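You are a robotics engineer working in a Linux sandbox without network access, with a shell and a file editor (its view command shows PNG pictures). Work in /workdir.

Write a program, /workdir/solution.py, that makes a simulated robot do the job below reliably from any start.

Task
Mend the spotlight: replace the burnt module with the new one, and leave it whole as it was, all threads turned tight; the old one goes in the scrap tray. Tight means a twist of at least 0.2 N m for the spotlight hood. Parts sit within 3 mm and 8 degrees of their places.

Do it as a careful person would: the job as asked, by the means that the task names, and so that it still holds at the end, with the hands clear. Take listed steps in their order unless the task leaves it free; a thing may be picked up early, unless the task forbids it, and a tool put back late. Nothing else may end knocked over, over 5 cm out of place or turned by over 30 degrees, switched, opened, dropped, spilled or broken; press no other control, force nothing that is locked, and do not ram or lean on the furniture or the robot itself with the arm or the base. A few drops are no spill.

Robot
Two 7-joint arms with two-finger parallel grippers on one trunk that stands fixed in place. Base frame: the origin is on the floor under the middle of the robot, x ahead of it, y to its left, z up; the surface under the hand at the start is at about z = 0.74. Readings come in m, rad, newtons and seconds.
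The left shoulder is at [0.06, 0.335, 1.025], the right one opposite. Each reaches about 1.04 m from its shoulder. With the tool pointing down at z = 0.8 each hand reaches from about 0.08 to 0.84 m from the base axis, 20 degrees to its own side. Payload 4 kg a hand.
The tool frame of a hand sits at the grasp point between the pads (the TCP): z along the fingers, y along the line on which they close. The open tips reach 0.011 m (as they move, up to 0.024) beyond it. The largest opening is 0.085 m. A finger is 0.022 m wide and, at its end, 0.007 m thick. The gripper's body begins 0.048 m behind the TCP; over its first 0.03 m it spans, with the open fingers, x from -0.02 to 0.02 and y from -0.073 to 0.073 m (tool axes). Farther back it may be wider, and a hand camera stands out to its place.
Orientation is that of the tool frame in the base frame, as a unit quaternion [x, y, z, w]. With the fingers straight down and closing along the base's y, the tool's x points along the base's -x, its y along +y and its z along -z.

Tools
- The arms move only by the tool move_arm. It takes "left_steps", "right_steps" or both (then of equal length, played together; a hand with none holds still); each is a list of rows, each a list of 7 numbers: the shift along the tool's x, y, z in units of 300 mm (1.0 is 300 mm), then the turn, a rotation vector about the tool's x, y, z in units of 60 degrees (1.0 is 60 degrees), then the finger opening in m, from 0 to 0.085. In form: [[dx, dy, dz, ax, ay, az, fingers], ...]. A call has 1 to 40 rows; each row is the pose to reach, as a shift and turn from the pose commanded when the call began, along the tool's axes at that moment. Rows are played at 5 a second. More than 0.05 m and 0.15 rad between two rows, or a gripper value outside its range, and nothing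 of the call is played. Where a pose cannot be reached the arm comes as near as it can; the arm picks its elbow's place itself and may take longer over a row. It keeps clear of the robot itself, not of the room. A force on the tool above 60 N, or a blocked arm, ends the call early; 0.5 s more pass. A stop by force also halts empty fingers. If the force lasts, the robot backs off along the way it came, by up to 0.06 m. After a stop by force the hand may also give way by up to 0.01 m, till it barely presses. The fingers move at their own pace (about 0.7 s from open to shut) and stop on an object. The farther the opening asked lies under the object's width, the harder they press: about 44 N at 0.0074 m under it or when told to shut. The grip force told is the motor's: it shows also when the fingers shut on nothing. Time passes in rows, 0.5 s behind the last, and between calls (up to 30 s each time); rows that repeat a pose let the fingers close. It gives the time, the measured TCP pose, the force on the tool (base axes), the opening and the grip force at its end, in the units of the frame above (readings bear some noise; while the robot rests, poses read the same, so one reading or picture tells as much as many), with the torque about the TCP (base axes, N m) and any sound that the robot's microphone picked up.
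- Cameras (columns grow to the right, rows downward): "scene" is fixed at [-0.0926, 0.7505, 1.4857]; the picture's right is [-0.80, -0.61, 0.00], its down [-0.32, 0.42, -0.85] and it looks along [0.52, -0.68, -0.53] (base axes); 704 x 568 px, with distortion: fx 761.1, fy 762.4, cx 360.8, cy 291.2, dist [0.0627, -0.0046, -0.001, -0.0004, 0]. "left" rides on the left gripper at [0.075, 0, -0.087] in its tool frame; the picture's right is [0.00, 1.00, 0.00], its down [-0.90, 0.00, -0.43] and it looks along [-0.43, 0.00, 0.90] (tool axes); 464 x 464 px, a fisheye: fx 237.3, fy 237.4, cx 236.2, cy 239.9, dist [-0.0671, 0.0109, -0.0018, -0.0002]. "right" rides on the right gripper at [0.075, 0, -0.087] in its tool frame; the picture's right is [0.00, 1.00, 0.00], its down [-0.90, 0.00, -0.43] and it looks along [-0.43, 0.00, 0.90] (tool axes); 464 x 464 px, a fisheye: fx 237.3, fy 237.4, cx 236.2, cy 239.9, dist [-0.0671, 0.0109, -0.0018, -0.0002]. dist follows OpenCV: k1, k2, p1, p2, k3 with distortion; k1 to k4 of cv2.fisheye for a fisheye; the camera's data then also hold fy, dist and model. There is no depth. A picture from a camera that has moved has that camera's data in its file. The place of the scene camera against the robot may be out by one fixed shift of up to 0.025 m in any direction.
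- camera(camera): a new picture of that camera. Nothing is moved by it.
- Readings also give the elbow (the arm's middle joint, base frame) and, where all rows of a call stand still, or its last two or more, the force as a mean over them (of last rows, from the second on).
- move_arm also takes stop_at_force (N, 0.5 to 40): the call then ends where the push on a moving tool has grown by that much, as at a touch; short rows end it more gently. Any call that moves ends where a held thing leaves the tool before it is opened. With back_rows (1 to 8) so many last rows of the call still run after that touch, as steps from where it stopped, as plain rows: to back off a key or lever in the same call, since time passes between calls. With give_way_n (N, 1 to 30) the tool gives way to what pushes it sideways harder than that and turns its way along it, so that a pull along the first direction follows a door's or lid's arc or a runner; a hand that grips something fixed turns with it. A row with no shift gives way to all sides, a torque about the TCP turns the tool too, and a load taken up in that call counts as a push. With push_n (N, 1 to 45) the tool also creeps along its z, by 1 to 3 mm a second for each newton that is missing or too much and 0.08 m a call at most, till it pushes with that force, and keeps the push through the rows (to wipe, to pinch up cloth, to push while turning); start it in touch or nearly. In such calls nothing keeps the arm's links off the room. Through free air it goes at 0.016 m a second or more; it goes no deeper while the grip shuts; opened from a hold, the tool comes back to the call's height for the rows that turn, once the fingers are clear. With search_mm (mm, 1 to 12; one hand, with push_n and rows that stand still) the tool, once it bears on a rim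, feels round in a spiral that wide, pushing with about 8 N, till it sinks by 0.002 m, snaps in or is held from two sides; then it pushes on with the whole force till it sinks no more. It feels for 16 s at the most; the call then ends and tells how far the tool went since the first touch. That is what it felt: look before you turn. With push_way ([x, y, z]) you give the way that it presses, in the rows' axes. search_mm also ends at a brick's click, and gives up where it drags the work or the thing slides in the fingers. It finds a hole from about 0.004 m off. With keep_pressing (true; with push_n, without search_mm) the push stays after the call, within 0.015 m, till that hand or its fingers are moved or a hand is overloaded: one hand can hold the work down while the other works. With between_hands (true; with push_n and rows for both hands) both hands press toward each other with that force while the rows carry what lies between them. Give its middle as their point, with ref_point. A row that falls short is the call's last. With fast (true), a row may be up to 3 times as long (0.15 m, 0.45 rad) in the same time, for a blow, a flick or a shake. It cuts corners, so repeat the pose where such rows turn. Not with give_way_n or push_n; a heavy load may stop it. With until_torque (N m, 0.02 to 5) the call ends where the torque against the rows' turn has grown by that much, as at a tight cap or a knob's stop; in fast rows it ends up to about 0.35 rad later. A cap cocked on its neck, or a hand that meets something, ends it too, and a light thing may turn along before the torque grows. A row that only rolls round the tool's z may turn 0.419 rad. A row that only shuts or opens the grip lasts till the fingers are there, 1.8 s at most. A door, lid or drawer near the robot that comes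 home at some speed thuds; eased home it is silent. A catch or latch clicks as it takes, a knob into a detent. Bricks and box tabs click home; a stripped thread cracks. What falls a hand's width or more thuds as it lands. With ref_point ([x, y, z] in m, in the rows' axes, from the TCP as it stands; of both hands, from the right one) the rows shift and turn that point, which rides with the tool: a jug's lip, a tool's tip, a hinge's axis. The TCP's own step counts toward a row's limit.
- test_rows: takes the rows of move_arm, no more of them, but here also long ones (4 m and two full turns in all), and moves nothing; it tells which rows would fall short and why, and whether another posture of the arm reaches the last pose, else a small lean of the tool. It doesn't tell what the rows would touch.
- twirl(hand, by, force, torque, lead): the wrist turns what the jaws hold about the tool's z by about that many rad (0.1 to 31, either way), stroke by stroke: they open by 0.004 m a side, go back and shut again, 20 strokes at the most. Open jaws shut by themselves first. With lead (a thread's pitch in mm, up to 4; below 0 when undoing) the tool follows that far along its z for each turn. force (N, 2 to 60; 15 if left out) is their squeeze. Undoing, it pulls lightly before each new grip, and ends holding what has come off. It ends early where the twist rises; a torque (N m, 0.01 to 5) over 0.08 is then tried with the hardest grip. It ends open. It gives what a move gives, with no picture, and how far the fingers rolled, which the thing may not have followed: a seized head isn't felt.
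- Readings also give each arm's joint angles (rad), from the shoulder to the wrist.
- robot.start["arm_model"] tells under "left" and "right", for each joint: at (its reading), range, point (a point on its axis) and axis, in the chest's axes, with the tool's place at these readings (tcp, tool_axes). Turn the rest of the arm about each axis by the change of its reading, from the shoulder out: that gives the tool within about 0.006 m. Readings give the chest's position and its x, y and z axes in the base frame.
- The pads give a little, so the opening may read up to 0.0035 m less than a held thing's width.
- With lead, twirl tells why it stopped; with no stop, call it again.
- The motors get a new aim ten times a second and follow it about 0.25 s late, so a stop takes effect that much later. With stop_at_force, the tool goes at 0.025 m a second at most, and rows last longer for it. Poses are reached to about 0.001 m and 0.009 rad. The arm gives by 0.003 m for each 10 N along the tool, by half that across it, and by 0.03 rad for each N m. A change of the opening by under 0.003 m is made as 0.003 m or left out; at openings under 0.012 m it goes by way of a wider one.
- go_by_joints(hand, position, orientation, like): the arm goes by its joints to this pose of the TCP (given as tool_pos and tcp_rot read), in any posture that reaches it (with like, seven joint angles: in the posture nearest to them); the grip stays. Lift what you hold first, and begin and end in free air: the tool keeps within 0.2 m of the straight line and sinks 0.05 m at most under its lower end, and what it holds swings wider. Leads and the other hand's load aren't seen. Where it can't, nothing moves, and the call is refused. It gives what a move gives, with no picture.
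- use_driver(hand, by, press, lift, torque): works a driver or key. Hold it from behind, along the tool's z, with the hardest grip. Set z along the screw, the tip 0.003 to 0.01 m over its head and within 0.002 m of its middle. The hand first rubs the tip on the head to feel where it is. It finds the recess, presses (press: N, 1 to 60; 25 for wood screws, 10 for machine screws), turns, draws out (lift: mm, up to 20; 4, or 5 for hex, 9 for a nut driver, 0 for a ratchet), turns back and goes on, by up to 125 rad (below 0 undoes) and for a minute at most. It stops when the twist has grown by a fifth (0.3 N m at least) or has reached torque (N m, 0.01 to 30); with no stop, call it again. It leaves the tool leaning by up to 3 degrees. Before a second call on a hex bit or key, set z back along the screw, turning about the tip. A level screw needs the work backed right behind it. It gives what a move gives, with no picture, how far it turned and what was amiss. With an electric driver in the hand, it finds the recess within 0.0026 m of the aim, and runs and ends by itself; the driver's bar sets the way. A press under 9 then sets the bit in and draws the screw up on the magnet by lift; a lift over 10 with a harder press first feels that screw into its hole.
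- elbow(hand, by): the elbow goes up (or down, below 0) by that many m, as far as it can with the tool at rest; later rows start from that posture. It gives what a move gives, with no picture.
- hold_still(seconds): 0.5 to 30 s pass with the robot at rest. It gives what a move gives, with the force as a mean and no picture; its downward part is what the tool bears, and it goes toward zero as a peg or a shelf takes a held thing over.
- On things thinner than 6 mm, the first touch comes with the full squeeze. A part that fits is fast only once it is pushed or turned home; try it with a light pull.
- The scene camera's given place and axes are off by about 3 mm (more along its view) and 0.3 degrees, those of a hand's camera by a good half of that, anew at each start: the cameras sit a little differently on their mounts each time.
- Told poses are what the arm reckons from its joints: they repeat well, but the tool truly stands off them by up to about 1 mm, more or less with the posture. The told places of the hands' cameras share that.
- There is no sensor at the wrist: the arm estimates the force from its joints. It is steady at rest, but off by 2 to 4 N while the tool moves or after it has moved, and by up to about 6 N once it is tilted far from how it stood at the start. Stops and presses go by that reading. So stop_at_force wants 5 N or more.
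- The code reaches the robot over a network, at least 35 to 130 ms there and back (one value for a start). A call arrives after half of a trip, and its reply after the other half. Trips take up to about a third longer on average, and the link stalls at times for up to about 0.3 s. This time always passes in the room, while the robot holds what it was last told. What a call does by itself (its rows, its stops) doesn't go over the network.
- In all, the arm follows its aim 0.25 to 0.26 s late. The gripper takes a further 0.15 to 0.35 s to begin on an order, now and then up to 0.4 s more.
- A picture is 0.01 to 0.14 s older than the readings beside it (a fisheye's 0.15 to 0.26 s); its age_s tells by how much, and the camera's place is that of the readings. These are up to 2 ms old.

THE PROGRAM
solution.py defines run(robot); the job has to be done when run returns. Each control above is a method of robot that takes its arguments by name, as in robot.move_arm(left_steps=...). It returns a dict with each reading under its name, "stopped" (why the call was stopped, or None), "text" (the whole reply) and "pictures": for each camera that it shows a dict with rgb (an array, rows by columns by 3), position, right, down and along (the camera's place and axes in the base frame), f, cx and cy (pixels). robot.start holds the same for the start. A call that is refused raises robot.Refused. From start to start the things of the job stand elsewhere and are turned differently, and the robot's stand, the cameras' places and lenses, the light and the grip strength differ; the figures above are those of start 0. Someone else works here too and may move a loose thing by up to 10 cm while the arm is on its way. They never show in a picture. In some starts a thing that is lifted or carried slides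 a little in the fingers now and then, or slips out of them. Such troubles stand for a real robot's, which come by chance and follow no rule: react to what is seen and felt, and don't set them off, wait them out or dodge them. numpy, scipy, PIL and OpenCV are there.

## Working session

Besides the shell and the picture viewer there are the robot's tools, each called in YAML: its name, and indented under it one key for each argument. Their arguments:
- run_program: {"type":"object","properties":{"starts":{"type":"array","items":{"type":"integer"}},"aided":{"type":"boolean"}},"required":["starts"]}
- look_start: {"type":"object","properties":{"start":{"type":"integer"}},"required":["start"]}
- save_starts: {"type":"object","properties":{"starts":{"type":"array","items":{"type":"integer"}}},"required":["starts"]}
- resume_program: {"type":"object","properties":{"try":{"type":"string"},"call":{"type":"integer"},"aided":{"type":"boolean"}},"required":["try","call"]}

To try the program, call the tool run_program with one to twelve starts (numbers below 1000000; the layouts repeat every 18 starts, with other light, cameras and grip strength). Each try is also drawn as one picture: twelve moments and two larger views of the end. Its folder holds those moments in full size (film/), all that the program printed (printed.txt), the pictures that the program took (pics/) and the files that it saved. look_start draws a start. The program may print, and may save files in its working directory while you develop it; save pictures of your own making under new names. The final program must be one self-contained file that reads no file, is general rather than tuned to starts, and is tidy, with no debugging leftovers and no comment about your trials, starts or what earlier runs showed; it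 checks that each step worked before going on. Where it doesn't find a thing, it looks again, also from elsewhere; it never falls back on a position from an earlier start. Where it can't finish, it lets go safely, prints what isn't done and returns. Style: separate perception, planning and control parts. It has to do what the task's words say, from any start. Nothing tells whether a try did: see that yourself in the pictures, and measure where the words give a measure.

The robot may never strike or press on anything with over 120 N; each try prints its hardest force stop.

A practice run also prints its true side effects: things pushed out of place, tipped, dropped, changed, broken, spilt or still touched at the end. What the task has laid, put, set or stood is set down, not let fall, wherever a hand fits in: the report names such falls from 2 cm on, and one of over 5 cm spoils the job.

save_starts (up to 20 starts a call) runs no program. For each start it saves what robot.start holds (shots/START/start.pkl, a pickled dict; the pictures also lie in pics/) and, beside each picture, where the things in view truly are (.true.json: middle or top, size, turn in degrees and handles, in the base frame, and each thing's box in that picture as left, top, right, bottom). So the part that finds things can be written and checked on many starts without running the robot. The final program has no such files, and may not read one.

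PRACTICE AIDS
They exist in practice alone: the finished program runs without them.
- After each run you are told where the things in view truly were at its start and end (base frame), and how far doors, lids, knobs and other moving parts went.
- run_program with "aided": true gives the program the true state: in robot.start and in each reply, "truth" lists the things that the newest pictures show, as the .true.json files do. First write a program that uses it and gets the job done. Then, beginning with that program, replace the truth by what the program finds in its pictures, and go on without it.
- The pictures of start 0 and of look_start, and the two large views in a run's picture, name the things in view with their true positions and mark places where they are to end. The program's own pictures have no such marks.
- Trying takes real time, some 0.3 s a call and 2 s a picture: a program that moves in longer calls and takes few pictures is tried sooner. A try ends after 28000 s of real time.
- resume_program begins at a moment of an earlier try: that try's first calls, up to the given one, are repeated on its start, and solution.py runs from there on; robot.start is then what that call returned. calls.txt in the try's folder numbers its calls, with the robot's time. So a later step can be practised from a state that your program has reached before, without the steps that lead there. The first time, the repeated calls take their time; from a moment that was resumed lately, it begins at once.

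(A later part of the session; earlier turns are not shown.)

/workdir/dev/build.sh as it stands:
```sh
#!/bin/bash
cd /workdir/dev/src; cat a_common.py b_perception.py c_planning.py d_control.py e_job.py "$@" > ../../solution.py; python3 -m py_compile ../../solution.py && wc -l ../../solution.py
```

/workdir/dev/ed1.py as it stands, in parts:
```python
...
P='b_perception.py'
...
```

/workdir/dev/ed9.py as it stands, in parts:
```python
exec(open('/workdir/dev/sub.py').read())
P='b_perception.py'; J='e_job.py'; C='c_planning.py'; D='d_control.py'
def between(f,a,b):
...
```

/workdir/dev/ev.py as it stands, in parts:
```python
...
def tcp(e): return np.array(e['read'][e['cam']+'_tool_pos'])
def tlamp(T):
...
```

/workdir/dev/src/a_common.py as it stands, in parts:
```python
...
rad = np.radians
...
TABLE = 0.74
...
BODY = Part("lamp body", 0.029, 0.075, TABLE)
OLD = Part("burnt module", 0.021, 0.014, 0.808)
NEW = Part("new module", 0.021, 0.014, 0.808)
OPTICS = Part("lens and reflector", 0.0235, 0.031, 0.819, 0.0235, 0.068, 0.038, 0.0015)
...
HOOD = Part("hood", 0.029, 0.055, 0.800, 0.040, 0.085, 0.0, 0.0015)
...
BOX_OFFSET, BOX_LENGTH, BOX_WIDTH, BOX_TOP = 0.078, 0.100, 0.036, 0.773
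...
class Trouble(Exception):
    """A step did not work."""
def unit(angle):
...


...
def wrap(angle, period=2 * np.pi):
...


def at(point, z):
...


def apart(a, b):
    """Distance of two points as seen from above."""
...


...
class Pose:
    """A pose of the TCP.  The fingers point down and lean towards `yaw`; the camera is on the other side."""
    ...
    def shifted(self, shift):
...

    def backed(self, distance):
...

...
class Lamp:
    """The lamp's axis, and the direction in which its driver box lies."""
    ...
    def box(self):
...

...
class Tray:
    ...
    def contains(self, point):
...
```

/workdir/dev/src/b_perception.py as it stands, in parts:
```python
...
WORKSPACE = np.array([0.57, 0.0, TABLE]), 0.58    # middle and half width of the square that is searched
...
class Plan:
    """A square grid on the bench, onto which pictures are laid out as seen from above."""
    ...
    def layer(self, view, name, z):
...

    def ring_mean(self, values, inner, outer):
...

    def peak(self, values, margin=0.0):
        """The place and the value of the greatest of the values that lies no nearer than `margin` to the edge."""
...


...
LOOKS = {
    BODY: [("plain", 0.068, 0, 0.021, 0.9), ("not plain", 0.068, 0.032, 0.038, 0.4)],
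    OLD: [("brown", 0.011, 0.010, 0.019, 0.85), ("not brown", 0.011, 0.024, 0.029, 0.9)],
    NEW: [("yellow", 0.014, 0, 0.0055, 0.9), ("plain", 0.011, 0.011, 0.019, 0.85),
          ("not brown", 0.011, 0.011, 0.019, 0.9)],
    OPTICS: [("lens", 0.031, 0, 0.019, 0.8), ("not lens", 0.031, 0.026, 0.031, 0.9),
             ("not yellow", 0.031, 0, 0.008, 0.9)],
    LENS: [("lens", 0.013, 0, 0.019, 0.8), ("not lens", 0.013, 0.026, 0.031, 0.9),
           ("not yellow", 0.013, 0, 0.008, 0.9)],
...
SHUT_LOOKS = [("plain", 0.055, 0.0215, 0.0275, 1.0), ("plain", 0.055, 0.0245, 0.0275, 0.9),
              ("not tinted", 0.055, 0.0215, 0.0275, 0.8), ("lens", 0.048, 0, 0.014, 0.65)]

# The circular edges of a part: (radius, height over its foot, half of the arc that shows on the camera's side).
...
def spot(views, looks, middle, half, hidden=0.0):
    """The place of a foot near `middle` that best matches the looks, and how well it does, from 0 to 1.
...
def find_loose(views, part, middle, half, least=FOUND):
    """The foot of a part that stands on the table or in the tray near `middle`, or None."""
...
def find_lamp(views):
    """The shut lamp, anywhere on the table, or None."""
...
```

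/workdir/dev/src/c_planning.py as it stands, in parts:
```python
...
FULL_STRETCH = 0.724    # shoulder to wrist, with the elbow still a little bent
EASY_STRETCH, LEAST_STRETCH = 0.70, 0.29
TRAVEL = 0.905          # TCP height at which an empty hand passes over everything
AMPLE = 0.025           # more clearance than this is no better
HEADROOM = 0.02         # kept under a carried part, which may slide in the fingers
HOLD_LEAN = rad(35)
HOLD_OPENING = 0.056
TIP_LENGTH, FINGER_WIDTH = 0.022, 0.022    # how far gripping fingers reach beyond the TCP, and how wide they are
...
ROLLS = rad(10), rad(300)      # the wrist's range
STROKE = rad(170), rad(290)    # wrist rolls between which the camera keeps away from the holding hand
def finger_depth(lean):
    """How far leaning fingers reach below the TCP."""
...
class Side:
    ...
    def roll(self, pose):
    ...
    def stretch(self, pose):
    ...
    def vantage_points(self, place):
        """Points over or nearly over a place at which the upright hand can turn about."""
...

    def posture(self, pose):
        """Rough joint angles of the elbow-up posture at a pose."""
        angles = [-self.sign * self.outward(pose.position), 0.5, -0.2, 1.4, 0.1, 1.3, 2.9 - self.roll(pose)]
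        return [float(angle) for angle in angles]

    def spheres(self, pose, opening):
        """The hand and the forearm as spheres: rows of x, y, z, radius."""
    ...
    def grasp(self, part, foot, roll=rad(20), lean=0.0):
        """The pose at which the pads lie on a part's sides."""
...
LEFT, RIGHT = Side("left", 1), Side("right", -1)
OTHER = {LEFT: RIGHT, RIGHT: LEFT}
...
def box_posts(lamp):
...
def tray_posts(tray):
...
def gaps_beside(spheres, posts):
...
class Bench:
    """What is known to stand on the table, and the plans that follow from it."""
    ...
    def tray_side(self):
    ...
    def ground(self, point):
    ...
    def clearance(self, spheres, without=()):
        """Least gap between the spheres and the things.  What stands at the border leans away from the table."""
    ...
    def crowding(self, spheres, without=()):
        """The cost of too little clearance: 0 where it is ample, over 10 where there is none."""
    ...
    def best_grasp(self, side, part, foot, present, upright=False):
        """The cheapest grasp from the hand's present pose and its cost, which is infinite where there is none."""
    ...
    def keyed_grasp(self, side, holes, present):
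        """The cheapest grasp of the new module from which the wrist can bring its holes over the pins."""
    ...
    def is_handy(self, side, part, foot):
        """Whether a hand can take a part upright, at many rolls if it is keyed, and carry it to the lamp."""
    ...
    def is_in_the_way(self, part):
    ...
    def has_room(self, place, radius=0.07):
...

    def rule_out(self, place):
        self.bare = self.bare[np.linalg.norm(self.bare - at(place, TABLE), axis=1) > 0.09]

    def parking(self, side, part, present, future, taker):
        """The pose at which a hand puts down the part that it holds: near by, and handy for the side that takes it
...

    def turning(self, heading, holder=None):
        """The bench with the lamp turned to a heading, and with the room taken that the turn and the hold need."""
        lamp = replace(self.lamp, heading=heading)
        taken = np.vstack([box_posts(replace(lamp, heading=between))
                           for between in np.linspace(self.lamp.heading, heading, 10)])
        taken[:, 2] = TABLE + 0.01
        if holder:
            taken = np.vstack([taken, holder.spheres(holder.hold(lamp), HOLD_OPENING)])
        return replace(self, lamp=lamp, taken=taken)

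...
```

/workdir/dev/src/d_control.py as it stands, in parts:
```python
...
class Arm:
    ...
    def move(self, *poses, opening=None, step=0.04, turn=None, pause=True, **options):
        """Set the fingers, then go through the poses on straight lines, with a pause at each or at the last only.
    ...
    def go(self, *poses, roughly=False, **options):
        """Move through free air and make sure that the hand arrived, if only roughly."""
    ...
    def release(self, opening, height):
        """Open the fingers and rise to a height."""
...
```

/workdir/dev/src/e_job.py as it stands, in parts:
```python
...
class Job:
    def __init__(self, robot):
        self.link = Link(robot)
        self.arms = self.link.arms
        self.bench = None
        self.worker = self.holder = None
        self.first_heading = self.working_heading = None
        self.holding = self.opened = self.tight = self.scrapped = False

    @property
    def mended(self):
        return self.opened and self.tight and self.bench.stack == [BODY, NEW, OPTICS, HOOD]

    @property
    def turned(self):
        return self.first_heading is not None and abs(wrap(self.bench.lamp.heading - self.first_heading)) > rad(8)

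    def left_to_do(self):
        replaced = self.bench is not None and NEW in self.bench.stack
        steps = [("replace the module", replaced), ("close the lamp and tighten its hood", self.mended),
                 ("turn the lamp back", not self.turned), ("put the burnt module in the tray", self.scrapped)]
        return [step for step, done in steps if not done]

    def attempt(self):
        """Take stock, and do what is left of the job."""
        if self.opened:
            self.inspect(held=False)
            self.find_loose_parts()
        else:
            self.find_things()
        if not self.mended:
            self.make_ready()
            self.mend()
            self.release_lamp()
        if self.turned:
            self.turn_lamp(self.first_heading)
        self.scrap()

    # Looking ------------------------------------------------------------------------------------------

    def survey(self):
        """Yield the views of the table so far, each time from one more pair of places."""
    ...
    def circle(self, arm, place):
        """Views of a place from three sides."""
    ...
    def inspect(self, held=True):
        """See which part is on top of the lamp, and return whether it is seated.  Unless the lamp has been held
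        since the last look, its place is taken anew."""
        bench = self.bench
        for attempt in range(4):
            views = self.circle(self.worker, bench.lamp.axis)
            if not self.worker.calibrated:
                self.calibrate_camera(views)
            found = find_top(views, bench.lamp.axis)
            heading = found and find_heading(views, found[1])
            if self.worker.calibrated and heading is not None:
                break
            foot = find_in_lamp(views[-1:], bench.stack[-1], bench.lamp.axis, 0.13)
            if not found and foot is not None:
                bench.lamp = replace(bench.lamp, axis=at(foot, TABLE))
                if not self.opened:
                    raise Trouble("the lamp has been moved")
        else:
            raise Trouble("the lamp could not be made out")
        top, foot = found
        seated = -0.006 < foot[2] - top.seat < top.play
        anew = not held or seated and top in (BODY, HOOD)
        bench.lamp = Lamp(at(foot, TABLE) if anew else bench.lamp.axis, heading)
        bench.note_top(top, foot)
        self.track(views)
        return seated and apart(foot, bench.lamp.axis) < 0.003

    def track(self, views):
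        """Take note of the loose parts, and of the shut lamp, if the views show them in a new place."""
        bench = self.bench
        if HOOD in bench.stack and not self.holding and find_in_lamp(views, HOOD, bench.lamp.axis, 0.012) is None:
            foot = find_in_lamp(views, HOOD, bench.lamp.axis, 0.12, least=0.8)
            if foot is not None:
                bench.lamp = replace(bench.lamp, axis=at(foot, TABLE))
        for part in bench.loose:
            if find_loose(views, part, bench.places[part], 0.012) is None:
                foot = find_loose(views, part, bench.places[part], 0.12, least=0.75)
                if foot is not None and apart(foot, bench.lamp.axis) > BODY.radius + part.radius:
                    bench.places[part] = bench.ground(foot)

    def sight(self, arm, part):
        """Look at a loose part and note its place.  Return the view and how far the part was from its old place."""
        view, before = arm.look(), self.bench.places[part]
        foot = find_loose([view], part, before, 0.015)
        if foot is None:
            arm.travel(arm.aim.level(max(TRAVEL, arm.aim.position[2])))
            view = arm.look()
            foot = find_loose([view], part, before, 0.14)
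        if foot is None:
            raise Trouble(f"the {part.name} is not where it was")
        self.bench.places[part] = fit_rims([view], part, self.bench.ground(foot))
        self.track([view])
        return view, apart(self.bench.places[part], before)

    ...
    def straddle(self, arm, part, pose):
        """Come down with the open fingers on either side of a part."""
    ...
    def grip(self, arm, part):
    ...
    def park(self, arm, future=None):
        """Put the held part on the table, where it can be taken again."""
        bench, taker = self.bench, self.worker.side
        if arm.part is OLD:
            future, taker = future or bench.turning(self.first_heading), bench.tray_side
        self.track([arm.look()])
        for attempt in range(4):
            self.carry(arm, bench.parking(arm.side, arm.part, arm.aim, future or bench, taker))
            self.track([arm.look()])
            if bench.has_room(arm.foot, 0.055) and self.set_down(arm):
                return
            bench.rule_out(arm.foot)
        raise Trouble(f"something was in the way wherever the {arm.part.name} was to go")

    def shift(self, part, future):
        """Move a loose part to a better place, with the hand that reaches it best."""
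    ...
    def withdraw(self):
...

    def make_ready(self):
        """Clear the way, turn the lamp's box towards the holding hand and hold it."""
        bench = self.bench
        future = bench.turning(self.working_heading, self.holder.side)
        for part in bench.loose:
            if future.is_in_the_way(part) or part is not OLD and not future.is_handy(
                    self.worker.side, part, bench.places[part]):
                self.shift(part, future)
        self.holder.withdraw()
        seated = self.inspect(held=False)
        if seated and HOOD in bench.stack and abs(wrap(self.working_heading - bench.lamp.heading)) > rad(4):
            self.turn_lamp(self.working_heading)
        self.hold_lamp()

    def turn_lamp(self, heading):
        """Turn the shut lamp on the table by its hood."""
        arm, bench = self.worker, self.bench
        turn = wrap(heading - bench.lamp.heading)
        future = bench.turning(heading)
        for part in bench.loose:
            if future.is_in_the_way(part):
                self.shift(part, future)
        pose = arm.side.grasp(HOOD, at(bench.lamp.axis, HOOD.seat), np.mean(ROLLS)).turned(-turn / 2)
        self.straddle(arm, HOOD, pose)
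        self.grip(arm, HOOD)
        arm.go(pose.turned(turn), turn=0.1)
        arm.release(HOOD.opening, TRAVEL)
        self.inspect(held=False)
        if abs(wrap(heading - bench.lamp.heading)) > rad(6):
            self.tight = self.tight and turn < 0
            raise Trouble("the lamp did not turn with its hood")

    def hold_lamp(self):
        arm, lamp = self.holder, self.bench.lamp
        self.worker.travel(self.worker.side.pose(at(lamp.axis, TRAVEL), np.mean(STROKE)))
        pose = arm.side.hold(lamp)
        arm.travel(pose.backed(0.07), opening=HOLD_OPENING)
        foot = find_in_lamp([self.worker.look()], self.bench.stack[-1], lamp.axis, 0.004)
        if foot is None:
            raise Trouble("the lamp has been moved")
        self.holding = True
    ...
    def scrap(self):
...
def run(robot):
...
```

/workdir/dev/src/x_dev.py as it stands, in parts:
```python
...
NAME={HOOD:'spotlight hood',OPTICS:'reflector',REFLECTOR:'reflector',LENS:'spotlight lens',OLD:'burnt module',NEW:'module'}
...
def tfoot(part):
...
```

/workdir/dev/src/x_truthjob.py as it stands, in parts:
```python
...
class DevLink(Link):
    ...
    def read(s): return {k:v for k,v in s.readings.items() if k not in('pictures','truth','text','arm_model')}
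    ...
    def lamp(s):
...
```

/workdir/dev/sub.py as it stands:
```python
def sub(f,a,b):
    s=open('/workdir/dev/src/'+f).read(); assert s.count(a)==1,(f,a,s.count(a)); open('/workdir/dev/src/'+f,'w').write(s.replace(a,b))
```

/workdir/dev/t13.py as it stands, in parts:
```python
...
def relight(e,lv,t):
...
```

```bash
cd /workdir && cat > dev/t17.py <<'E'
import sys
exec(open('/workdir/dev/t13.py').read().split('LIGHTS=')[0])
LIGHTS=[(None,None),(120,0.25),(150,0.53),(170,0.38),(195,0.3)]
def load(run):
    L=pickle.load(open(run+'/log.pkl','rb'))
    F=sorted((x[:-4] for x in glob.glob(run+'/pics/*.png') if not os.path.basename(x).startswith('000') and 'scene' not in x),key=lambda x:int(os.path.basename(x).split('_')[0]))
    def get(i):
        e=dict(L[i]); e['pic']=json.load(open(F[i]+'.json')); e['pic']['rgb']=np.array(Image.open(F[i]+'.png').convert('RGB')); return e
    return L,get
def loose_score(vs,part,mid,half):
    return spot(vs,LOOKS[part]+[("ground",0.0,part.radius+0.008,part.radius+0.016,0.35)],mid,half,hidden=0.7)
def work(run):
    L,get=load(run); out=[]; r=run.split('/')[-1]
    es=[get(0),get(1)]; T=es[1]['known']
    for li in LIGHTS:
        vs=[relight(e,*li) for e in es]
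        looks = SHUT_LOOKS + [("table", TABLE - HOOD.seat, 0.036, 0.044, 0.35), ("not table", -0.03, 0, 0.025, 0.8)]
        f,s=spot(vs,looks,at(WORKSPACE[0],HOOD.seat),WORKSPACE[1],hidden=0.7); out.append((r,0,'lamp',li,s,apart(f,tlamp(T).axis)))
        l=find_lamp(vs); out.append((r,0,'heading',li,1.0 if l else 0,abs(wrap(l.heading-tlamp(T).heading))/10 if l else 0))
        f,s=loose_score(vs,NEW,*WORKSPACE); out.append((r,0,'survey new',li,s,apart(f,tfoot(T,NEW)) if 'module' in T else 0))
    done=collections.Counter()
    for i,e in enumerate(L):
        if not e['tag'].endswith('pick_up/sight'): continue
        T=e['known']; p=min((q for q in(OLD,NEW,OPTICS,HOOD) if NAME[q] in T),key=lambda q:apart(tfoot(T,q),tcp(e)))
        t=tfoot(T,p)
        if apart(t,tcp(e))>0.04 or t[2]>0.746 or T[NAME[p]]['tilt'] or done[p]>=3: continue
        done[p]+=1; e=get(i)
        for li in LIGHTS:
            v=relight(e,*li); f,s=loose_score([v],p,at(t,TABLE),0.015); out.append((r,e['n'],'near '+p.name,li,s,apart(f,t)))
            if done[p]==1:
                for q in (OLD,NEW,OPTICS,HOOD):
                    if NAME[q] not in T: continue
                    # best false match: away from the true place
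                    plan_mid=at(t,TABLE); best=0
                    looks=LOOKS[q]+[("ground",0.0,q.radius+0.008,q.radius+0.016,0.35)]
                    plan=Plan(plan_mid,0.185,0.002); sc=1.0
                    for c,h,a,b,en in looks:
                        sh=plan.ring_mean(plan.layer(v,c,TABLE+h),a,b); sc=sc*(0.9*np.minimum(1,sh/en)+0.1*sh)
                    sc=sc*(np.linalg.norm(plan.points-at(tfoot(T,q),0),axis=2)>(0.02 if tfoot(T,q)[2]<0.746 else 0))
                    f,s=plan.peak(sc,0.045); near=min(T,key=lambda k:apart(T[k]['centre'],f))
                    out.append((r,e['n'],'false '+q.name,li,s,near+' %.3f'%apart(T[near]['centre'],f)))
    return out
from multiprocessing import Pool
runs=sorted(glob.glob('/workdir/runs/021_*'))+['/workdir/runs/023_start%d'%s for s in(8,13,19,23,25,28,32)]
R=sum(Pool(2).map(work,runs),[]); pickle.dump(R,open('/workdir/dev/t17.pkl','wb'))
for k in sorted({x[2] for x in R}):
    rows=[[x for x in R if x[2]==k and x[3]==li] for li in LIGHTS]
    if k.startswith('false'): print('%-24s'%k,' | '.join('%.2f %-20s'%max((x[4],x[5][:20]) for x in X) for X in rows))
    else: print('%-24s'%k,len(rows[0]),' | '.join('%.2f e%.0f'%(min(x[4] for x in X),1000*max(x[5] for x in X if x[4]>0.55)) for X in rows))
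E
timeout 570 python3 dev/t17.py dev/src/
```

```text
false burnt module       0.46 scrap tray 0.109     | 0.46 scrap tray 0.109     | 0.46 scrap tray 0.109     | 0.45 scrap tray 0.109     | 0.45 burnt module 0.020  
false hood               0.69 spotlight hood 0.046 | 0.69 spotlight hood 0.046 | 0.69 spotlight hood 0.046 | 0.70 spotlight hood 0.046 | 0.70 spotlight hood 0.046
false lens and reflector 0.63 spotlight lens 0.021 | 0.64 spotlight lens 0.021 | 0.64 spotlight lens 0.021 | 0.84 spotlight body 0.055 | 0.91 spotlight body 0.053
false new module         0.55 leaflet 0.158        | 0.55 leaflet 0.158        | 0.54 leaflet 0.159        | 0.55 leaflet 0.158        | 0.55 leaflet 0.158       
heading                  17 1.00 e7 | 1.00 e7 | 1.00 e7 | 1.00 e7 | 1.00 e61
lamp                     17 0.91 e6 | 0.91 e6 | 0.91 e5 | 0.92 e4 | 0.93 e244
near burnt module        31 0.98 e4 | 0.98 e4 | 0.98 e4 | 0.98 e4 | 0.98 e4
near hood                30 0.80 e3 | 0.75 e3 | 0.78 e3 | 0.80 e3 | 0.81 e3
near lens and reflector  30 0.95 e5 | 0.95 e6 | 0.94 e5 | 0.82 e5 | 0.95 e5
near new module          45 0.98 e3 | 0.98 e3 | 0.98 e3 | 0.98 e3 | 0.98 e3
survey new               17 0.85 e4 | 0.85 e4 | 0.85 e4 | 0.85 e4 | 0.70 e5
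```

```bash
cd /workdir && python3 - <<'E'
exec(open('dev/sub.py').read())
sub('b_perception.py','''             ("not yellow", 0.031, 0, 0.008, 0.9)],
''','''             ("not yellow", 0.031, 0, 0.008, 0.9), ("not ground", 0.031, 0.0195, 0.0225, 0.9)],
''')
sub('b_perception.py','''              ("not tinted", 0.055, 0.0215, 0.0275, 0.8), ("lens", 0.048, 0, 0.014, 0.65)]
''','''              ("not tinted", 0.055, 0.0215, 0.0275, 0.8), ("not lens", 0.055, 0.031, 0.036, 0.65),
              ("lens", 0.048, 0, 0.014, 0.65)]
''')
E
timeout 400 python3 dev/t17.py dev/src/;  timeout 170 python3 dev/t13.py dev/src/; python3 - <<'E'
import pickle
R=pickle.load(open('/workdir/dev/t17.pkl','rb'))
for x in R:
    if x[2] in('lamp','heading') and x[5]>0.008: print(x)
for x in sorted((x for x in R if x[2]=='false lens and reflector'),key=lambda x:-x[4])[:6]: print(x)
for x in sorted((x for x in R if x[2]=='near lens and reflector'),key=lambda x:x[4])[:6]: print(x)
for x in sorted((x for x in R if x[2]=='near hood' and x[3][0] is None),key=lambda x:x[4])[:4]: print(x)
E
```

```text
false burnt module       0.46 scrap tray 0.109     | 0.46 scrap tray 0.109     | 0.46 scrap tray 0.109     | 0.45 scrap tray 0.109     | 0.45 burnt module 0.020  
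false hood               0.69 spotlight hood 0.046 | 0.69 spotlight hood 0.046 | 0.69 spotlight hood 0.046 | 0.70 spotlight hood 0.046 | 0.70 spotlight hood 0.046
false lens and reflector 0.51 module 0.022         | 0.42 spotlight lens 0.021 | 0.44 spotlight lens 0.021 | 0.81 spotlight body 0.052 | 0.91 spotlight body 0.053
false new module         0.55 leaflet 0.158        | 0.55 leaflet 0.158        | 0.54 leaflet 0.159        | 0.55 leaflet 0.158        | 0.55 leaflet 0.158       
heading                  17 1.00 e7 | 1.00 e7 | 1.00 e7 | 1.00 e7 | 1.00 e7
lamp                     17 0.91 e6 | 0.91 e6 | 0.91 e5 | 0.91 e5 | 0.92 e5
near burnt module        31 0.98 e4 | 0.98 e4 | 0.98 e4 | 0.98 e4 | 0.98 e4
near hood                30 0.80 e3 | 0.75 e3 | 0.78 e3 | 0.80 e3 | 0.81 e3
near lens and reflector  30 0.94 e2 | 0.94 e2 | 0.88 e3 | 0.79 e2 | 0.95 e2
near new module          45 0.98 e3 | 0.98 e3 | 0.98 e3 | 0.98 e3 | 0.98 e3
survey new               17 0.85 e4 | 0.85 e4 | 0.85 e4 | 0.85 e4 | 0.70 e5
hood         0.82 0.78 0.00 | 0.82 0.73 0.00 | 0.80 0.80 0.00 | 0.82 0.72 0.00 | 0.81 0.78 0.00 | 0.82 0.98 0.00 | 0.82 0.98 0.00 | 0.81 0.98 0.00
lens and ref 0.94 0.85 0.45 | 0.87 0.62 0.47 | 0.94 0.84 0.45 | 0.86 0.58 0.47 | 0.94 0.84 0.45 | 0.94 0.83 0.55 | 0.94 0.83 0.54 | 0.93 0.82 0.54
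burnt module 1.00 1.00 0.25 | 1.00 1.00 0.25 | 1.00 1.00 0.25 | 1.00 1.00 0.25 | 1.00 1.00 0.25 | 1.00 1.00 0.25 | 1.00 1.00 0.25 | 1.00 1.00 0.25
new module   1.00 1.00 0.21 | 1.00 1.00 0.20 | 1.00 1.00 0.20 | 1.00 1.00 0.21 | 1.00 1.00 0.20 | 1.00 1.00 0.31 | 1.00 1.00 0.31 | 1.00 1.00 0.30
lamp body    0.97 0.98 0.25 | 0.97 0.98 0.25 | 0.98 0.98 0.24 | 0.97 0.98 0.25 | 0.97 0.98 0.24 | 0.97 0.98 0.35 | 0.97 0.98 0.35 | 0.97 0.98 0.35
('021_start34', 238, 'false lens and reflector', (195, 0.3), 0.906024158000946, 'spotlight body 0.053')
('021_start22', 138, 'false lens and reflector', (195, 0.3), 0.901734471321106, 'spotlight lens 0.135')
('021_start34', 138, 'false lens and reflector', (195, 0.3), 0.8597949147224426, 'spotlight body 0.151')
('021_start27', 133, 'false lens and reflector', (195, 0.3), 0.8456579446792603, 'leaflet 0.108')
('023_start28', 253, 'false lens and reflector', (195, 0.3), 0.8315734267234802, 'spotlight body 0.053')
('023_start13', 281, 'false lens and reflector', (170, 0.38), 0.8146812915802002, 'spotlight body 0.052')
('023_start8', 417, 'near lens and reflector', (170, 0.38), 0.7918154001235962, 0.0020000000000000018)
('023_start23', 338, 'near lens and reflector', (170, 0.38), 0.8146291971206665, 0.0010000000000000009)
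('021_start18', 135, 'near lens and reflector', (150, 0.53), 0.8820595741271973, 0.0030000000000000027)
('021_start27', 136, 'near lens and reflector', (170, 0.38), 0.9437095522880554, 0.0010000000000000009)
('021_start18', 135, 'near lens and reflector', (120, 0.25), 0.9441797733306885, 0.0010000000000000009)
('021_start18', 135, 'near lens and reflector', (None, None), 0.9445679187774658, 0.0010000000000000009)
('021_start33', 224, 'near hood', (None, None), 0.7973697781562805, 0.0010000000000000009)
('021_start22', 161, 'near hood', (None, None), 0.8609755635261536, 0.0022360679774997916)
('023_start23', 362, 'near hood', (None, None), 0.867182731628418, 0.0030000000000000027)
('021_start27', 156, 'near hood', (None, None), 0.8868695497512817, 0.0020000000000000018)
```

```bash
cd /workdir && python3 - <<'E'
exec(open('dev/sub.py').read())
sub('c_planning.py','''    def rule_out(self, place):''','''    def admits(self, foot):
        """Whether a loose part can be at a place at which it seems to be seen."""
        return foot is not None and self.clearance(np.array([[*foot, 0.015]]), self.loose) > 0

    def rule_out(self, place):''')
sub('e_job.py','''                if foot is not None and apart(foot, bench.lamp.axis) > BODY.radius + part.radius:
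''','''                if bench.admits(foot):
''')
sub('e_job.py','''            foot = find_loose([view], part, before, 0.14)
        if foot is None:
            raise Trouble(f"the {part.name} is not where it was")
''','''            foot = find_loose([view], part, before, 0.14)
            if not self.bench.admits(foot):
                raise Trouble(f"the {part.name} is not where it was")
''')
E
sed -n '/023_start28/p' /dev/null; grep -n "did not get to" -B12 -A6 runs/023_start28/dev.txt | cut -c1-190 | head -50; grep -n "no hand" -B8 runs/023_start25/dev.txt | cut -c1-200 | head -24
```

```text
3-   4 #4    make_ready
4-   4 #4      shift new module 
5-  12 #6        pick_up right new module
6-  16 #8           -> sight new module moved 2.9 [ 0.7371 -0.1152  0.74  ] err [0.1 0.8 0. ]
7-  27 #12          -> sight new module moved 0.5 [ 0.7376 -0.1151  0.74  ] err [0.6 0.9 0. ]
8-  29 #15       carry right [0.53  0.065 0.763] y0 l0 0.74
9-  47 #18       set_down right
10-  50 #20          -> look_at_part new module foot [0.5311 0.0663 0.7408] err [0.1 1.3 0.8] in hand [-0.7  1.1 22.4] tilt 0 holes err 0.1
11-  70 #29        -> calibrate_camera True [-1.6791  2.0839  4.9996]
12-  70 #29      -> inspect hood True dz 0.0 err [0.2 0.5 0. ] off axis [0. 0.] axis [0.6492 0.0345] hd -3.0 -3.0
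13-  70 #29     DROP-FIB turn_lamp [0.0853 0.0364 0.    ]
14-  70 #29     turn_lamp -1.0297442586766545
15:  76 #31       TROUBLE in turn_lamp the left hand did not get to [0.734 0.071 0.885]
16:  76 #31     TROUBLE in make_ready the left hand did not get to [0.734 0.071 0.885]
17-  76 #31   let_go
18-  78 #33   find_things
19-  89 #37    -> find_things left [ -3.5 -58.5] [1.5 0.2 0. ] [1. 1. 0.]
20-  89 #37   DROP-FIB make_ready [-0.047  -0.0234  0.    ]
21-  89 #37   make_ready
22-  89 #37     shift new module 
57- 524 #247     -> examine burnt module [0.3655 0.0495 0.7465] tilt 0 true [0.366, 0.05, 0.747] 0
58- 535 #253     -> examine hood [0.4545 0.095  0.7685] tilt 0 true [0.455, 0.096, 0.767] 0
59- 545 #259     -> examine new module [ 0.5645 -0.0145  0.751 ] tilt 180 true [0.565, -0.014, 0.747] 180
60- 545 #259    stand_up ('lens and reflector', array([0.606 , 0.0655, 0.7675]), array([0., 0., 1.]))
61- 545 #259    stand_up ('burnt module', array([0.3655, 0.0495, 0.7465]), array([0., 0., 1.]))
62- 545 #259    stand_up ('hood', array([0.4545, 0.095 , 0.7685]), array([0., 0., 1.]))
63- 545 #259    stand_up ('new module', array([ 0.5645, -0.0145,  0.751 ]), array([-0., -0., -1.]))
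64- 545 #259      tip ('new module', array([ 0.5645, -0.0145,  0.751 ]), array([-0., -0., -1.]))
65: 545 #259        TROUBLE in tip the new module has fallen where no hand can take it
66: 545 #259      TROUBLE in stand_up the new module has fallen where no hand can take it
67: 545 #259    TROUBLE in find_loose_parts the new module has fallen where no hand can take it
--
71- 609 #290     -> examine lens and reflector [0.6055 0.0655 0.7675] tilt 0 true [0.606, 0.066, 0.751] 0
72- 621 #296     -> examine burnt module [0.366  0.0495 0.7465] tilt 0 true [0.366, 0.05, 0.747] 0
73- 633 #302     -> examine new module [ 0.565 -0.014  0.751] tilt 180 true [0.565, -0.014, 0.747] 180
74- 643 #308     -> examine hood [0.4545 0.095  0.769 ] tilt 0 true [0.455, 0.096, 0.767] 0
75- 643 #308    stand_up ('lens and reflector', array([0.6055, 0.0655, 0.7675]), array([0., 0., 1.]))
76- 643 #308    stand_up ('burnt module', array([0.366 , 0.0495, 0.7465]), array([0., 0., 1.]))
77- 643 #308    stand_up ('new module', array([ 0.565, -0.014,  0.751]), array([-0., -0., -1.]))
78- 643 #308      tip ('new module', array([ 0.565, -0.014,  0.751]), array([-0., -0., -1.]))
79: 643 #308        TROUBLE in tip the new module has fallen where no hand can take it
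80: 643 #308      TROUBLE in stand_up the new module has fallen where no hand can take it
81: 643 #308    TROUBLE in find_loose_parts the new module has fallen where no hand can take it
--
```

```bash
cd /workdir && cat > dev/t18.py <<'E'
exec(open('/workdir/dev/t11.py').read().split("if __name__")[0])
rng=np.random.default_rng(0); P=[]
for s in range(18):
    T={t['name']:t for t in json.load(open(f'/workdir/shots/{s}/pics/000_scene.true.json'))['things'] if 'centre' in t}
    ax=tlamp(T).axis; st=lambda p,z=TRAVEL:min(sd.stretch(Pose(at(p,z),0.0)) for sd in(LEFT,RIGHT))
    d=[ax+rng.uniform(0.05,0.1)*unit(rng.uniform(0,7)) for k in range(500)]
    P.append(np.mean([st(p)>FULL_STRETCH for p in d])); print(s,ax[:2],'stretch %.3f'%st(ax),'P(out) %.2f'%P[-1],'leaflet',T.get('leaflet',{}).get('centre'))
print(np.mean(P))
n=0
for r in sorted(glob.glob('/workdir/runs/0[12]*')):
    try: C=pickle.load(open(r+'/calls.pkl','rb'))
    except Exception: continue
    n+=1; last={}
    for c in C:
        for k,t in c['truth'].items():
            if k in('spotlight body','scrap tray') and 'centre' in t:
                p=tlamp(c['truth']).axis if k=='spotlight body' else np.array(t['centre'])
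                if k in last and apart(p,last[k])>0.03: print(r[-12:],k,last[k][:2],'->',p[:2],c['n'],c.get('tag'))
                last[k]=p
print(n)
E
python3 dev/t18.py
```

```text
0 [ 0.539 -0.062] stretch 0.583 P(out) 0.00 leaflet None
1 [0.563 0.022] stretch 0.622 P(out) 0.00 leaflet [0.865, 0.103, 0.873]
2 [ 0.652 -0.041] stretch 0.687 P(out) 0.35 leaflet None
3 [ 0.6   -0.225] stretch 0.583 P(out) 0.00 leaflet None
4 [ 0.678 -0.12 ] stretch 0.681 P(out) 0.39 leaflet None
5 [ 0.508 -0.046] stretch 0.566 P(out) 0.00 leaflet [0.872, 0.003, 0.873]
6 [ 0.644 -0.104] stretch 0.656 P(out) 0.14 leaflet None
7 [0.517 0.016] stretch 0.589 P(out) 0.00 leaflet [0.831, -0.05, 0.873]
8 [0.565 0.013] stretch 0.628 P(out) 0.00 leaflet None
9 [ 0.649 -0.102] stretch 0.661 P(out) 0.19 leaflet None
10 [0.649 0.035] stretch 0.687 P(out) 0.29 leaflet None
11 [0.712 0.1  ] stretch 0.718 P(out) 0.53 leaflet None
12 [ 0.639 -0.123] stretch 0.645 P(out) 0.08 leaflet None
13 [ 0.479 -0.002] stretch 0.568 P(out) 0.00 leaflet [0.803, -0.087, 0.873]
14 [ 0.513 -0.044] stretch 0.571 P(out) 0.00 leaflet None
15 [ 0.622 -0.033] stretch 0.665 P(out) 0.14 leaflet None
16 [ 0.536 -0.064] stretch 0.580 P(out) 0.00 leaflet None
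17 [ 0.602 -0.026] stretch 0.652 P(out) 0.06 leaflet None
0.12122222222222222
s/018_start3 spotlight body [ 0.6   -0.224] -> [ 0.624 -0.286] 302 make_ready/shift/pick_up/travel/go/move/play
58
```

```bash
cd /workdir && cat > dev/t19.py <<'E'
exec(open('/workdir/dev/t11.py').read().split("if __name__")[0])
def truth(s):
    T={}
    for c in('left','right','scene'): T.update({t['name']:t for t in json.load(open(f'/workdir/shots/{s}/pics/000_{c}.true.json'))['things'] if 'centre' in t})
    return T
if __name__=='__main__':
  for s in list(range(18))+[36,54,72,90,47,65,83]:
    T=truth(s); l=tlamp(T); m=np.array(T['module']['centre']); t=T['scrap tray']; f=T.get('leaflet',{})
    print(s,'lamp',l.axis[:2],'hd %4.0f'%np.degrees(wrap(l.heading)),'mod',m[:2],'tray',t['centre'][:2],t['yaw'],'leaf',f.get('centre',[0,0])[:2],f.get('yaw'),f.get('size'),[k for k in T if k not in('module','scrap tray','leaflet','spotlight body','spotlight lens','spotlight hood','reflector','burnt module')])
E
python3 dev/t19.py
```

```text
0 lamp [ 0.539 -0.062] hd   72 mod [ 0.564 -0.197] tray [0.547, 0.182] -100.0 leaf [0, 0] None None []
1 lamp [0.563 0.022] hd   51 mod [ 0.541 -0.113] tray [0.582, 0.285] -52.0 leaf [0.865, 0.103] -94.0 [0.42, 0.193, 0.265] []Traceback (most recent call last):
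  File "/workdir/dev/t19.py", line 8, in <module>
    T=truth(s); l=tlamp(T); m=np.array(T['module']['centre']); t=T['scrap tray']; f=T.get('leaflet',{})
                                                                 ~^^^^^^^^^^^^^^
KeyError: 'scrap tray'
```

```bash
cd /workdir && sed -i "s/t=T\['scrap tray'\]; f=/t=T.get('scrap tray',dict(centre=[0,0],yaw=0)); f=/" dev/t19.py && python3 dev/t19.py | cut -c1-170
```

```text
0 lamp [ 0.539 -0.062] hd   72 mod [ 0.564 -0.197] tray [0.547, 0.182] -100.0 leaf [0, 0] None None []
1 lamp [0.563 0.022] hd   51 mod [ 0.541 -0.113] tray [0.582, 0.285] -52.0 leaf [0.865, 0.103] -94.0 [0.42, 0.193, 0.265] []
2 lamp [ 0.652 -0.041] hd   44 mod [ 0.624 -0.186] tray [0, 0] 0 leaf [0, 0] None None []
3 lamp [ 0.6   -0.225] hd   51 mod [ 0.65  -0.066] tray [0.601, 0.232] -110.0 leaf [0, 0] None None []
4 lamp [ 0.678 -0.12 ] hd   12 mod [ 0.45  -0.104] tray [0.692, 0.117] 105.0 leaf [0, 0] None None []
5 lamp [ 0.508 -0.046] hd   14 mod [ 0.695 -0.174] tray [0.614, 0.273] -125.0 leaf [0.872, 0.003] -89.0 [0.42, 0.193, 0.265] []
6 lamp [ 0.644 -0.104] hd  -19 mod [ 0.555 -0.059] tray [0.622, 0.197] -56.0 leaf [0, 0] None None []
7 lamp [0.517 0.016] hd  -36 mod [ 0.562 -0.161] tray [0.553, 0.267] -54.0 leaf [0.831, -0.05] -87.0 [0.42, 0.193, 0.265] []
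8 lamp [0.565 0.013] hd  -71 mod [0.742 0.043] tray [0.664, 0.264] -64.0 leaf [0, 0] None None []
9 lamp [ 0.649 -0.102] hd  -11 mod [ 0.569 -0.371] tray [0.587, 0.169] -85.0 leaf [0, 0] None None []
10 lamp [0.649 0.035] hd   -3 mod [ 0.737 -0.116] tray [0.757, 0.233] -60.0 leaf [0, 0] None None []
11 lamp [0.712 0.1  ] hd   21 mod [ 0.682 -0.094] tray [0.67, 0.312] -60.0 leaf [0, 0] None None []
12 lamp [ 0.639 -0.123] hd  -28 mod [ 0.477 -0.265] tray [0, 0] 0 leaf [0, 0] None None []
13 lamp [ 0.479 -0.002] hd  -12 mod [ 0.614 -0.251] tray [0.5, 0.163] -98.0 leaf [0.803, -0.087] -80.0 [0.42, 0.193, 0.265] []
14 lamp [ 0.513 -0.044] hd  -67 mod [ 0.721 -0.149] tray [0.639, 0.159] -91.0 leaf [0, 0] None None []
15 lamp [ 0.622 -0.033] hd   42 mod [ 0.57  -0.181] tray [0.616, 0.32] -84.0 leaf [0, 0] None None []
16 lamp [ 0.536 -0.064] hd   26 mod [ 0.661 -0.198] tray [0.727, 0.171] -98.0 leaf [0, 0] None None []
17 lamp [ 0.602 -0.026] hd  -13 mod [ 0.495 -0.183] tray [0.681, 0.23] -126.0 leaf [0, 0] None None []
36 lamp [ 0.539 -0.062] hd   72 mod [ 0.564 -0.197] tray [0.547, 0.182] -100.0 leaf [0.844, -0.079] -93.0 [0.42, 0.193, 0.265] []
54 lamp [ 0.539 -0.062] hd   72 mod [ 0.564 -0.197] tray [0.547, 0.182] -100.0 leaf [0, 0] None None []
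72 lamp [ 0.539 -0.062] hd   72 mod [ 0.564 -0.197] tray [0.547, 0.182] -100.0 leaf [0, 0] None None []
90 lamp [ 0.539 -0.062] hd   72 mod [ 0.564 -0.197] tray [0.547, 0.182] -100.0 leaf [0, 0] None None []
47 lamp [0.712 0.1  ] hd   21 mod [ 0.682 -0.094] tray [0.669, 0.312] -60.0 leaf [0, 0] None None []
65 lamp [0.712 0.1  ] hd   21 mod [ 0.682 -0.094] tray [0.669, 0.312] -60.0 leaf [0, 0] None None []
83 lamp [0.712 0.1  ] hd   21 mod [ 0.682 -0.094] tray [0, 0] 0 leaf [0, 0] None None []
```

```bash
cd /workdir && python3 - <<'E'
exec(open('dev/sub.py').read())
sub('c_planning.py','''    def posture(self, pose):''','''    def pull(self, place):
        """The shift that brings a place to where the upright hand can work over it."""
        if self.stretch(Pose(at(place, TRAVEL), 0.0)) < WORKING_STRETCH:
            return np.zeros(3)
        return at([place, *self.vantage_points(place)][-1] - place, 0.0)

    def posture(self, pose):''')
sub('c_planning.py','''EASY_STRETCH, LEAST_STRETCH = 0.70, 0.29
''','''WORKING_STRETCH, EASY_STRETCH, LEAST_STRETCH = 0.72, 0.70, 0.29
''')
sub('c_planning.py','''HOLD_LEAN = rad(35)
''','''HOLD_LEAN, SLIDING_LEAN = rad(35), rad(25)
''')
s=open('dev/src/c_planning.py').read()
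i=s.index('    def turning(self, heading')
s=s[:i]+'''    def moving(self, lamp, holder=None):
        """The bench with the lamp slid to a place and turned to a heading, and with the room taken that this and
        the hold need."""
        stages = ([replace(self.lamp, axis=axis) for axis in np.linspace(self.lamp.axis, lamp.axis, 3)[:-1]]
                  + [replace(lamp, heading=heading) for heading in np.linspace(self.lamp.heading, lamp.heading, 10)])
        taken = np.vstack([box_posts(stage) for stage in stages] + [[*lamp.axis, BODY.radius]])
        taken[:, 2] = TABLE + 0.01
        if holder:
            taken = np.vstack([taken, holder.spheres(holder.hold(lamp), HOLD_OPENING)])
        return replace(self, lamp=lamp, taken=taken)

    def at_work(self, worker, heading):
        """The bench as it is while one side works on the lamp and the other holds it."""
        return self.moving(Lamp(self.lamp.axis + worker.pull(self.lamp.axis), heading), OTHER[worker])

    def choose_roles(self):
        """The working side, and the heading to which the lamp is turned for the other side to hold it."""
        options = []
        for worker, turn in product((RIGHT, LEFT), rad(np.arange(-150, 151, 5))):
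            holder, future = OTHER[worker], self.at_work(worker, self.lamp.heading + turn)
            hold = holder.hold(future.lamp)
            if not rad(-10) <= holder.roll(hold) <= rad(50):
                continue
            stretch = worker.stretch(Pose(at(self.lamp.axis, TRAVEL), 0.0))
            cost = (abs(turn) + 0.4 * (abs(turn) > 0.01) + 30 * max(0, stretch - 0.69) + 3 * (stretch > WORKING_STRETCH)
                    + 100 * max(0, holder.stretch(hold.backed(0.07)) - EASY_STRETCH)
                    + replace(self, taken=None).crowding(future.taken, (BODY, *self.loose))
                    + 0.9 * (future.is_in_the_way(NEW) or not future.is_handy(worker, NEW, self.places[NEW])))
            options.append((cost, worker, future.lamp.heading))
        return min(options, key=lambda option: option[0])[1:]
'''
open('dev/src/c_planning.py','w').write(s)
sub('e_job.py','''        self.first_heading = self.working_heading = None
''','''        self.first_heading = self.working_heading = None
        self.slid = np.zeros(3)    # how far the lamp has been slid from its place
''')
sub('e_job.py','''    def left_to_do(self):
        replaced = self.bench is not None and NEW in self.bench.stack
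        steps = [("replace the module", replaced), ("close the lamp and tighten its hood", self.mended),
                 ("turn the lamp back", not self.turned), ("put the burnt module in the tray", self.scrapped)]
''','''    @property
    def displaced(self):
        return np.linalg.norm(self.slid) > 0.015

    def left_to_do(self):
        replaced = self.bench is not None and NEW in self.bench.stack
        steps = [("replace the module", replaced), ("close the lamp and tighten its hood", self.mended),
                 ("put the lamp back as it stood", not (self.turned or self.displaced)),
                 ("put the burnt module in the tray", self.scrapped)]
''')
sub('e_job.py','''        self.scrap()

''','''        self.scrap()
        if self.displaced:
            self.slide_lamp(-self.slid)

''')
sub('e_job.py','''            views = self.circle(self.worker, bench.lamp.axis)
''','''            views = self.circle(self.worker, bench.lamp.axis + self.worker.side.pull(bench.lamp.axis))
''')
sub('e_job.py','''            future, taker = future or bench.turning(self.first_heading), bench.tray_side
''','''            future, taker = future or bench.moving(Lamp(bench.lamp.axis, self.first_heading)), bench.tray_side
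''')
s=open('dev/src/e_job.py').read()
i=s.index('    def make_ready(self):'); j=s.index('        self.straddle(arm, HOOD, pose)\n        self.grip(arm, HOOD)\n        arm.go(pose.turned(turn)')
s=s[:i]+'''    def make_ready(self):
        """Clear the way, bring the lamp within reach, turn its box towards the holding hand and hold it."""
        bench, side = self.bench, self.worker.side
        future = bench.at_work(side, self.working_heading)
        for part in bench.loose:
            if future.is_in_the_way(part) or part is not OLD and not future.is_handy(side, part, bench.places[part]):
                self.shift(part, future)
        self.holder.withdraw()
        if self.inspect(held=False) and HOOD in bench.stack:
            if side.pull(bench.lamp.axis).any():
                self.slide_lamp(side.pull(bench.lamp.axis))
            if abs(wrap(self.working_heading - bench.lamp.heading)) > rad(4):
                self.turn_lamp(self.working_heading)
        self.hold_lamp()

    def clear_way(self, lamp):
        """Move the loose parts away that the lamp would meet on its way to a place and a heading."""
        future = self.bench.moving(lamp)
        for part in self.bench.loose:
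            if future.is_in_the_way(part):
                self.shift(part, future)
        self.holder.withdraw()

    def slide_lamp(self, shift):
        """Slide the shut lamp on the table by its hood, with the hand leaning out to it."""
        arm, bench = self.worker, self.bench
        goal = replace(bench.lamp, axis=bench.lamp.axis + shift)
        self.clear_way(goal)
        pose = arm.side.grasp(HOOD, at(bench.lamp.axis, HOOD.seat), lean=SLIDING_LEAN)
        self.straddle(arm, HOOD, pose)
        self.grip(arm, HOOD)
        arm.move(pose.shifted(shift), step=0.005, stop_at_force=25)
        moved = at(arm.position - pose.position, 0.0)
        self.slid, bench.lamp = self.slid + moved, replace(bench.lamp, axis=bench.lamp.axis + moved)
        arm.release(HOOD.opening, TRAVEL)
        self.inspect(held=False)
        if apart(bench.lamp.axis, goal.axis) > 0.01:
            raise Trouble("the lamp did not slide all the way")

    def turn_lamp(self, heading):
        """Turn the shut lamp on the table by its hood."""
        arm, bench = self.worker, self.bench
        turn = wrap(heading - bench.lamp.heading)
        self.clear_way(replace(bench.lamp, heading=bench.lamp.heading + turn))
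        pose = arm.side.grasp(HOOD, at(bench.lamp.axis, HOOD.seat), np.mean(ROLLS)).turned(-turn / 2)
'''+s[j:]
open('dev/src/e_job.py','w').write(s)
E
grep -n "turning(" dev/src/*.py; dev/build.sh; cat dev/t_f.py | head -40; cat dev/layouts.json | head -c 600
```

```text
1710 ../../solution.py
exec(open('/workdir/dev/ev.py').read())
L=next(logs('../dev/keep/017_start4'))[1]
C=[e for e in L if 'circle3' in e['tag']]
G=[C[i:i+3] for i in range(0,len(C),3)]
parts=[LENS]*5+[REFLECTOR]*5+[NEW]*5+[HOOD]*5+[OLD]*3
stance='u l i l u'.split()*5
[{"spotlight body": {"name": "spotlight body", "centre": [0.549, -0.03, 0.777], "size": [0.1, 0.125, 0.075], "yaw": -18.0, "tilt": 0, "foot_top_z": [0.74, 0.815], "box": [116, 216, 184, 272]}, "module": {"name": "module", "centre": [0.564, -0.197, 0.747], "size": [0.042, 0.042, 0.014], "yaw": 76.0, "tilt": 0, "foot_top_z": [0.74, 0.754], "box": [79, 233, 95, 252]}, "spotlight lens": {"name": "spotlight lens", "centre": [0.538, -0.062, 0.844], "size": [0.047, 0.047, 0.012], "yaw": -18.0, "tilt": 0, "foot_top_z": [0.837, 0.85], "box": [101, 248, 121, 268]}, "spotlight hood": {"name": "spotlight 
```

```bash
cd /workdir && cat > dev/t20.py <<'E'
exec(open('/workdir/dev/ev.py').read())
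cv2.setNumThreads(1)
def layout(k):
    rng=np.random.default_rng(k)
    while True:
        sx=rng.uniform(-0.06,0.06); sy=rng.uniform(-0.07,0.07)
        lamp=Lamp(np.array([0.595+sx+rng.uniform(-0.09,0.09),-0.05+sy+rng.uniform(-0.12,0.11),TABLE]),rad(rng.uniform(-85,85)))
        tray=Tray(np.array([0.63+sx+rng.uniform(-0.09,0.09),0.22+sy+rng.uniform(-0.05,0.05),TABLE]),rad(rng.uniform(-130,-50)))
        m=np.array([0.6+sx+rng.uniform(-0.11,0.11),-0.16+sy+rng.uniform(-0.15,0.15),TABLE])
        B=Bench(lamp,tray,[BODY,OLD,OPTICS,HOOD],{},[])
        own=np.vstack([box_posts(lamp),[*lamp.axis,0.029]])
        if (gaps_beside(own,tray_posts(tray))-own[:,3:]).min()<0.04 or not B.has_room(m,0.055) or tray.contains(lamp.box): continue
        B.places[NEW]=m; lx=0.79+sx
        B.border=np.array([[lx,y] for y in np.arange(-0.21,0.21,0.01)+sy])
        if B.clearance(own,(BODY,NEW))<0.01 and lamp.box[0]>lx-0.03: continue
        B.bare=np.array([[x,y,TABLE] for x in np.arange(0.29+sx,lx-0.04,0.015) for y in np.arange(-0.5,0.5,0.015)+sy])
        return B
def work(k):
    B=layout(k); side,hd=B.choose_roles(); F=B.at_work(side,hd); h=OTHER[side]; hold=h.hold(F.lamp)
    room=replace(B,taken=None).clearance(F.taken,(BODY,NEW)); notes=[]
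    if room<0.008: notes.append('room %.3f'%room)
    if h.stretch(hold.backed(0.07))>0.715: notes.append('hold stretch %.3f'%h.stretch(hold.backed(0.07)))
    if F.is_in_the_way(NEW) or not F.is_handy(side,NEW,B.places[NEW]):
        c,p,s=min(((*B.best_grasp(s,NEW,B.places[NEW],s.rest),s) for s in(LEFT,RIGHT)),key=lambda o:o[0])
        if c>10: notes.append('cannot take NEW %.1f'%c)
        else:
            del B.places[NEW]
            try:
                q=B.parking(s,NEW,p,F,side); f=at(q.position+min(max(NEW.grip,finger_depth(q.lean))-0.007,0.02)*np.tan(q.lean)*unit(q.yaw),TABLE); B.places[NEW]=f
                if not F.is_handy(side,NEW,f): notes.append('NEW parked unhandy')
            except Trouble as t: notes.append(str(t))
    W=replace(F,taken=h.spheres(hold,BOX_WIDTH),stack=[BODY,OLD,OPTICS,HOOD]); W.places=dict(B.places)
    c=min(W.clearance(side.spheres(side.pose(at(F.lamp.axis,0.84),r),0.068),(BODY,)) for r in np.linspace(*STROKE,7))
    if c<0.004: notes.append('stroke room %.3f'%c)
    for part in(HOOD,OPTICS,OLD):
        c,p=W.best_grasp(side,part,at(F.lamp.axis,part.seat),side.rest,upright=True); W.stack.pop()
        if c>3: notes.append('take %s %.1f'%(part.name,c))
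        if p is None: break
        try:
            fut,tk=(W.moving(Lamp(W.lamp.axis,B.lamp.heading)),W.tray_side) if part is OLD else (W,side)
            q=W.parking(side,part,p,fut,tk); W.places[part]=at(q.position,TABLE)
            if not fut.is_handy(tk,part,W.places[part]): notes.append(part.name+' unhandy')
        except Trouble as t: notes.append(str(t))
    c=W.keyed_grasp(side,0.3,side.rest)[0] if NEW in W.places else 0
    if c>5: notes.append('keyed %.1f'%c)
    W=replace(W,taken=None); c=W.best_grasp(W.tray_side,OLD,W.ground(B.tray.centre),W.tray_side.rest)[0]
    if c>10: notes.append('tray %.1f'%c)
    return k,side.name,B.lamp.axis[:2],round(np.degrees(B.lamp.heading)),round(np.degrees(hd-B.lamp.heading)),round(float(np.linalg.norm(F.lamp.axis-B.lamp.axis)),2),B.tray.centre[:2],notes
if __name__=='__main__':
    from multiprocessing import Pool
    t0=time.time(); R=Pool(2).map(work,range(int(sys.argv[1])))
    for r in R:
        if r[-1]: print(*r)
    print('pull',np.mean([r[5]>0 for r in R]),max(r[5] for r in R),'turn',np.percentile([abs(r[4]) for r in R],[50,90,100]),'left',np.mean([r[1]=='left' for r in R]),time.time()-t0)
E
OMP_NUM_THREADS=1 timeout 560 python3 dev/t20.py 200
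```

```text
191 right [ 0.739 -0.074] -12 65 0.06 [0.745 0.213] ['room 0.007']
pull 0.06 0.09 turn [ 25.  85. 140.] left 0.28 520.2823815345764
```

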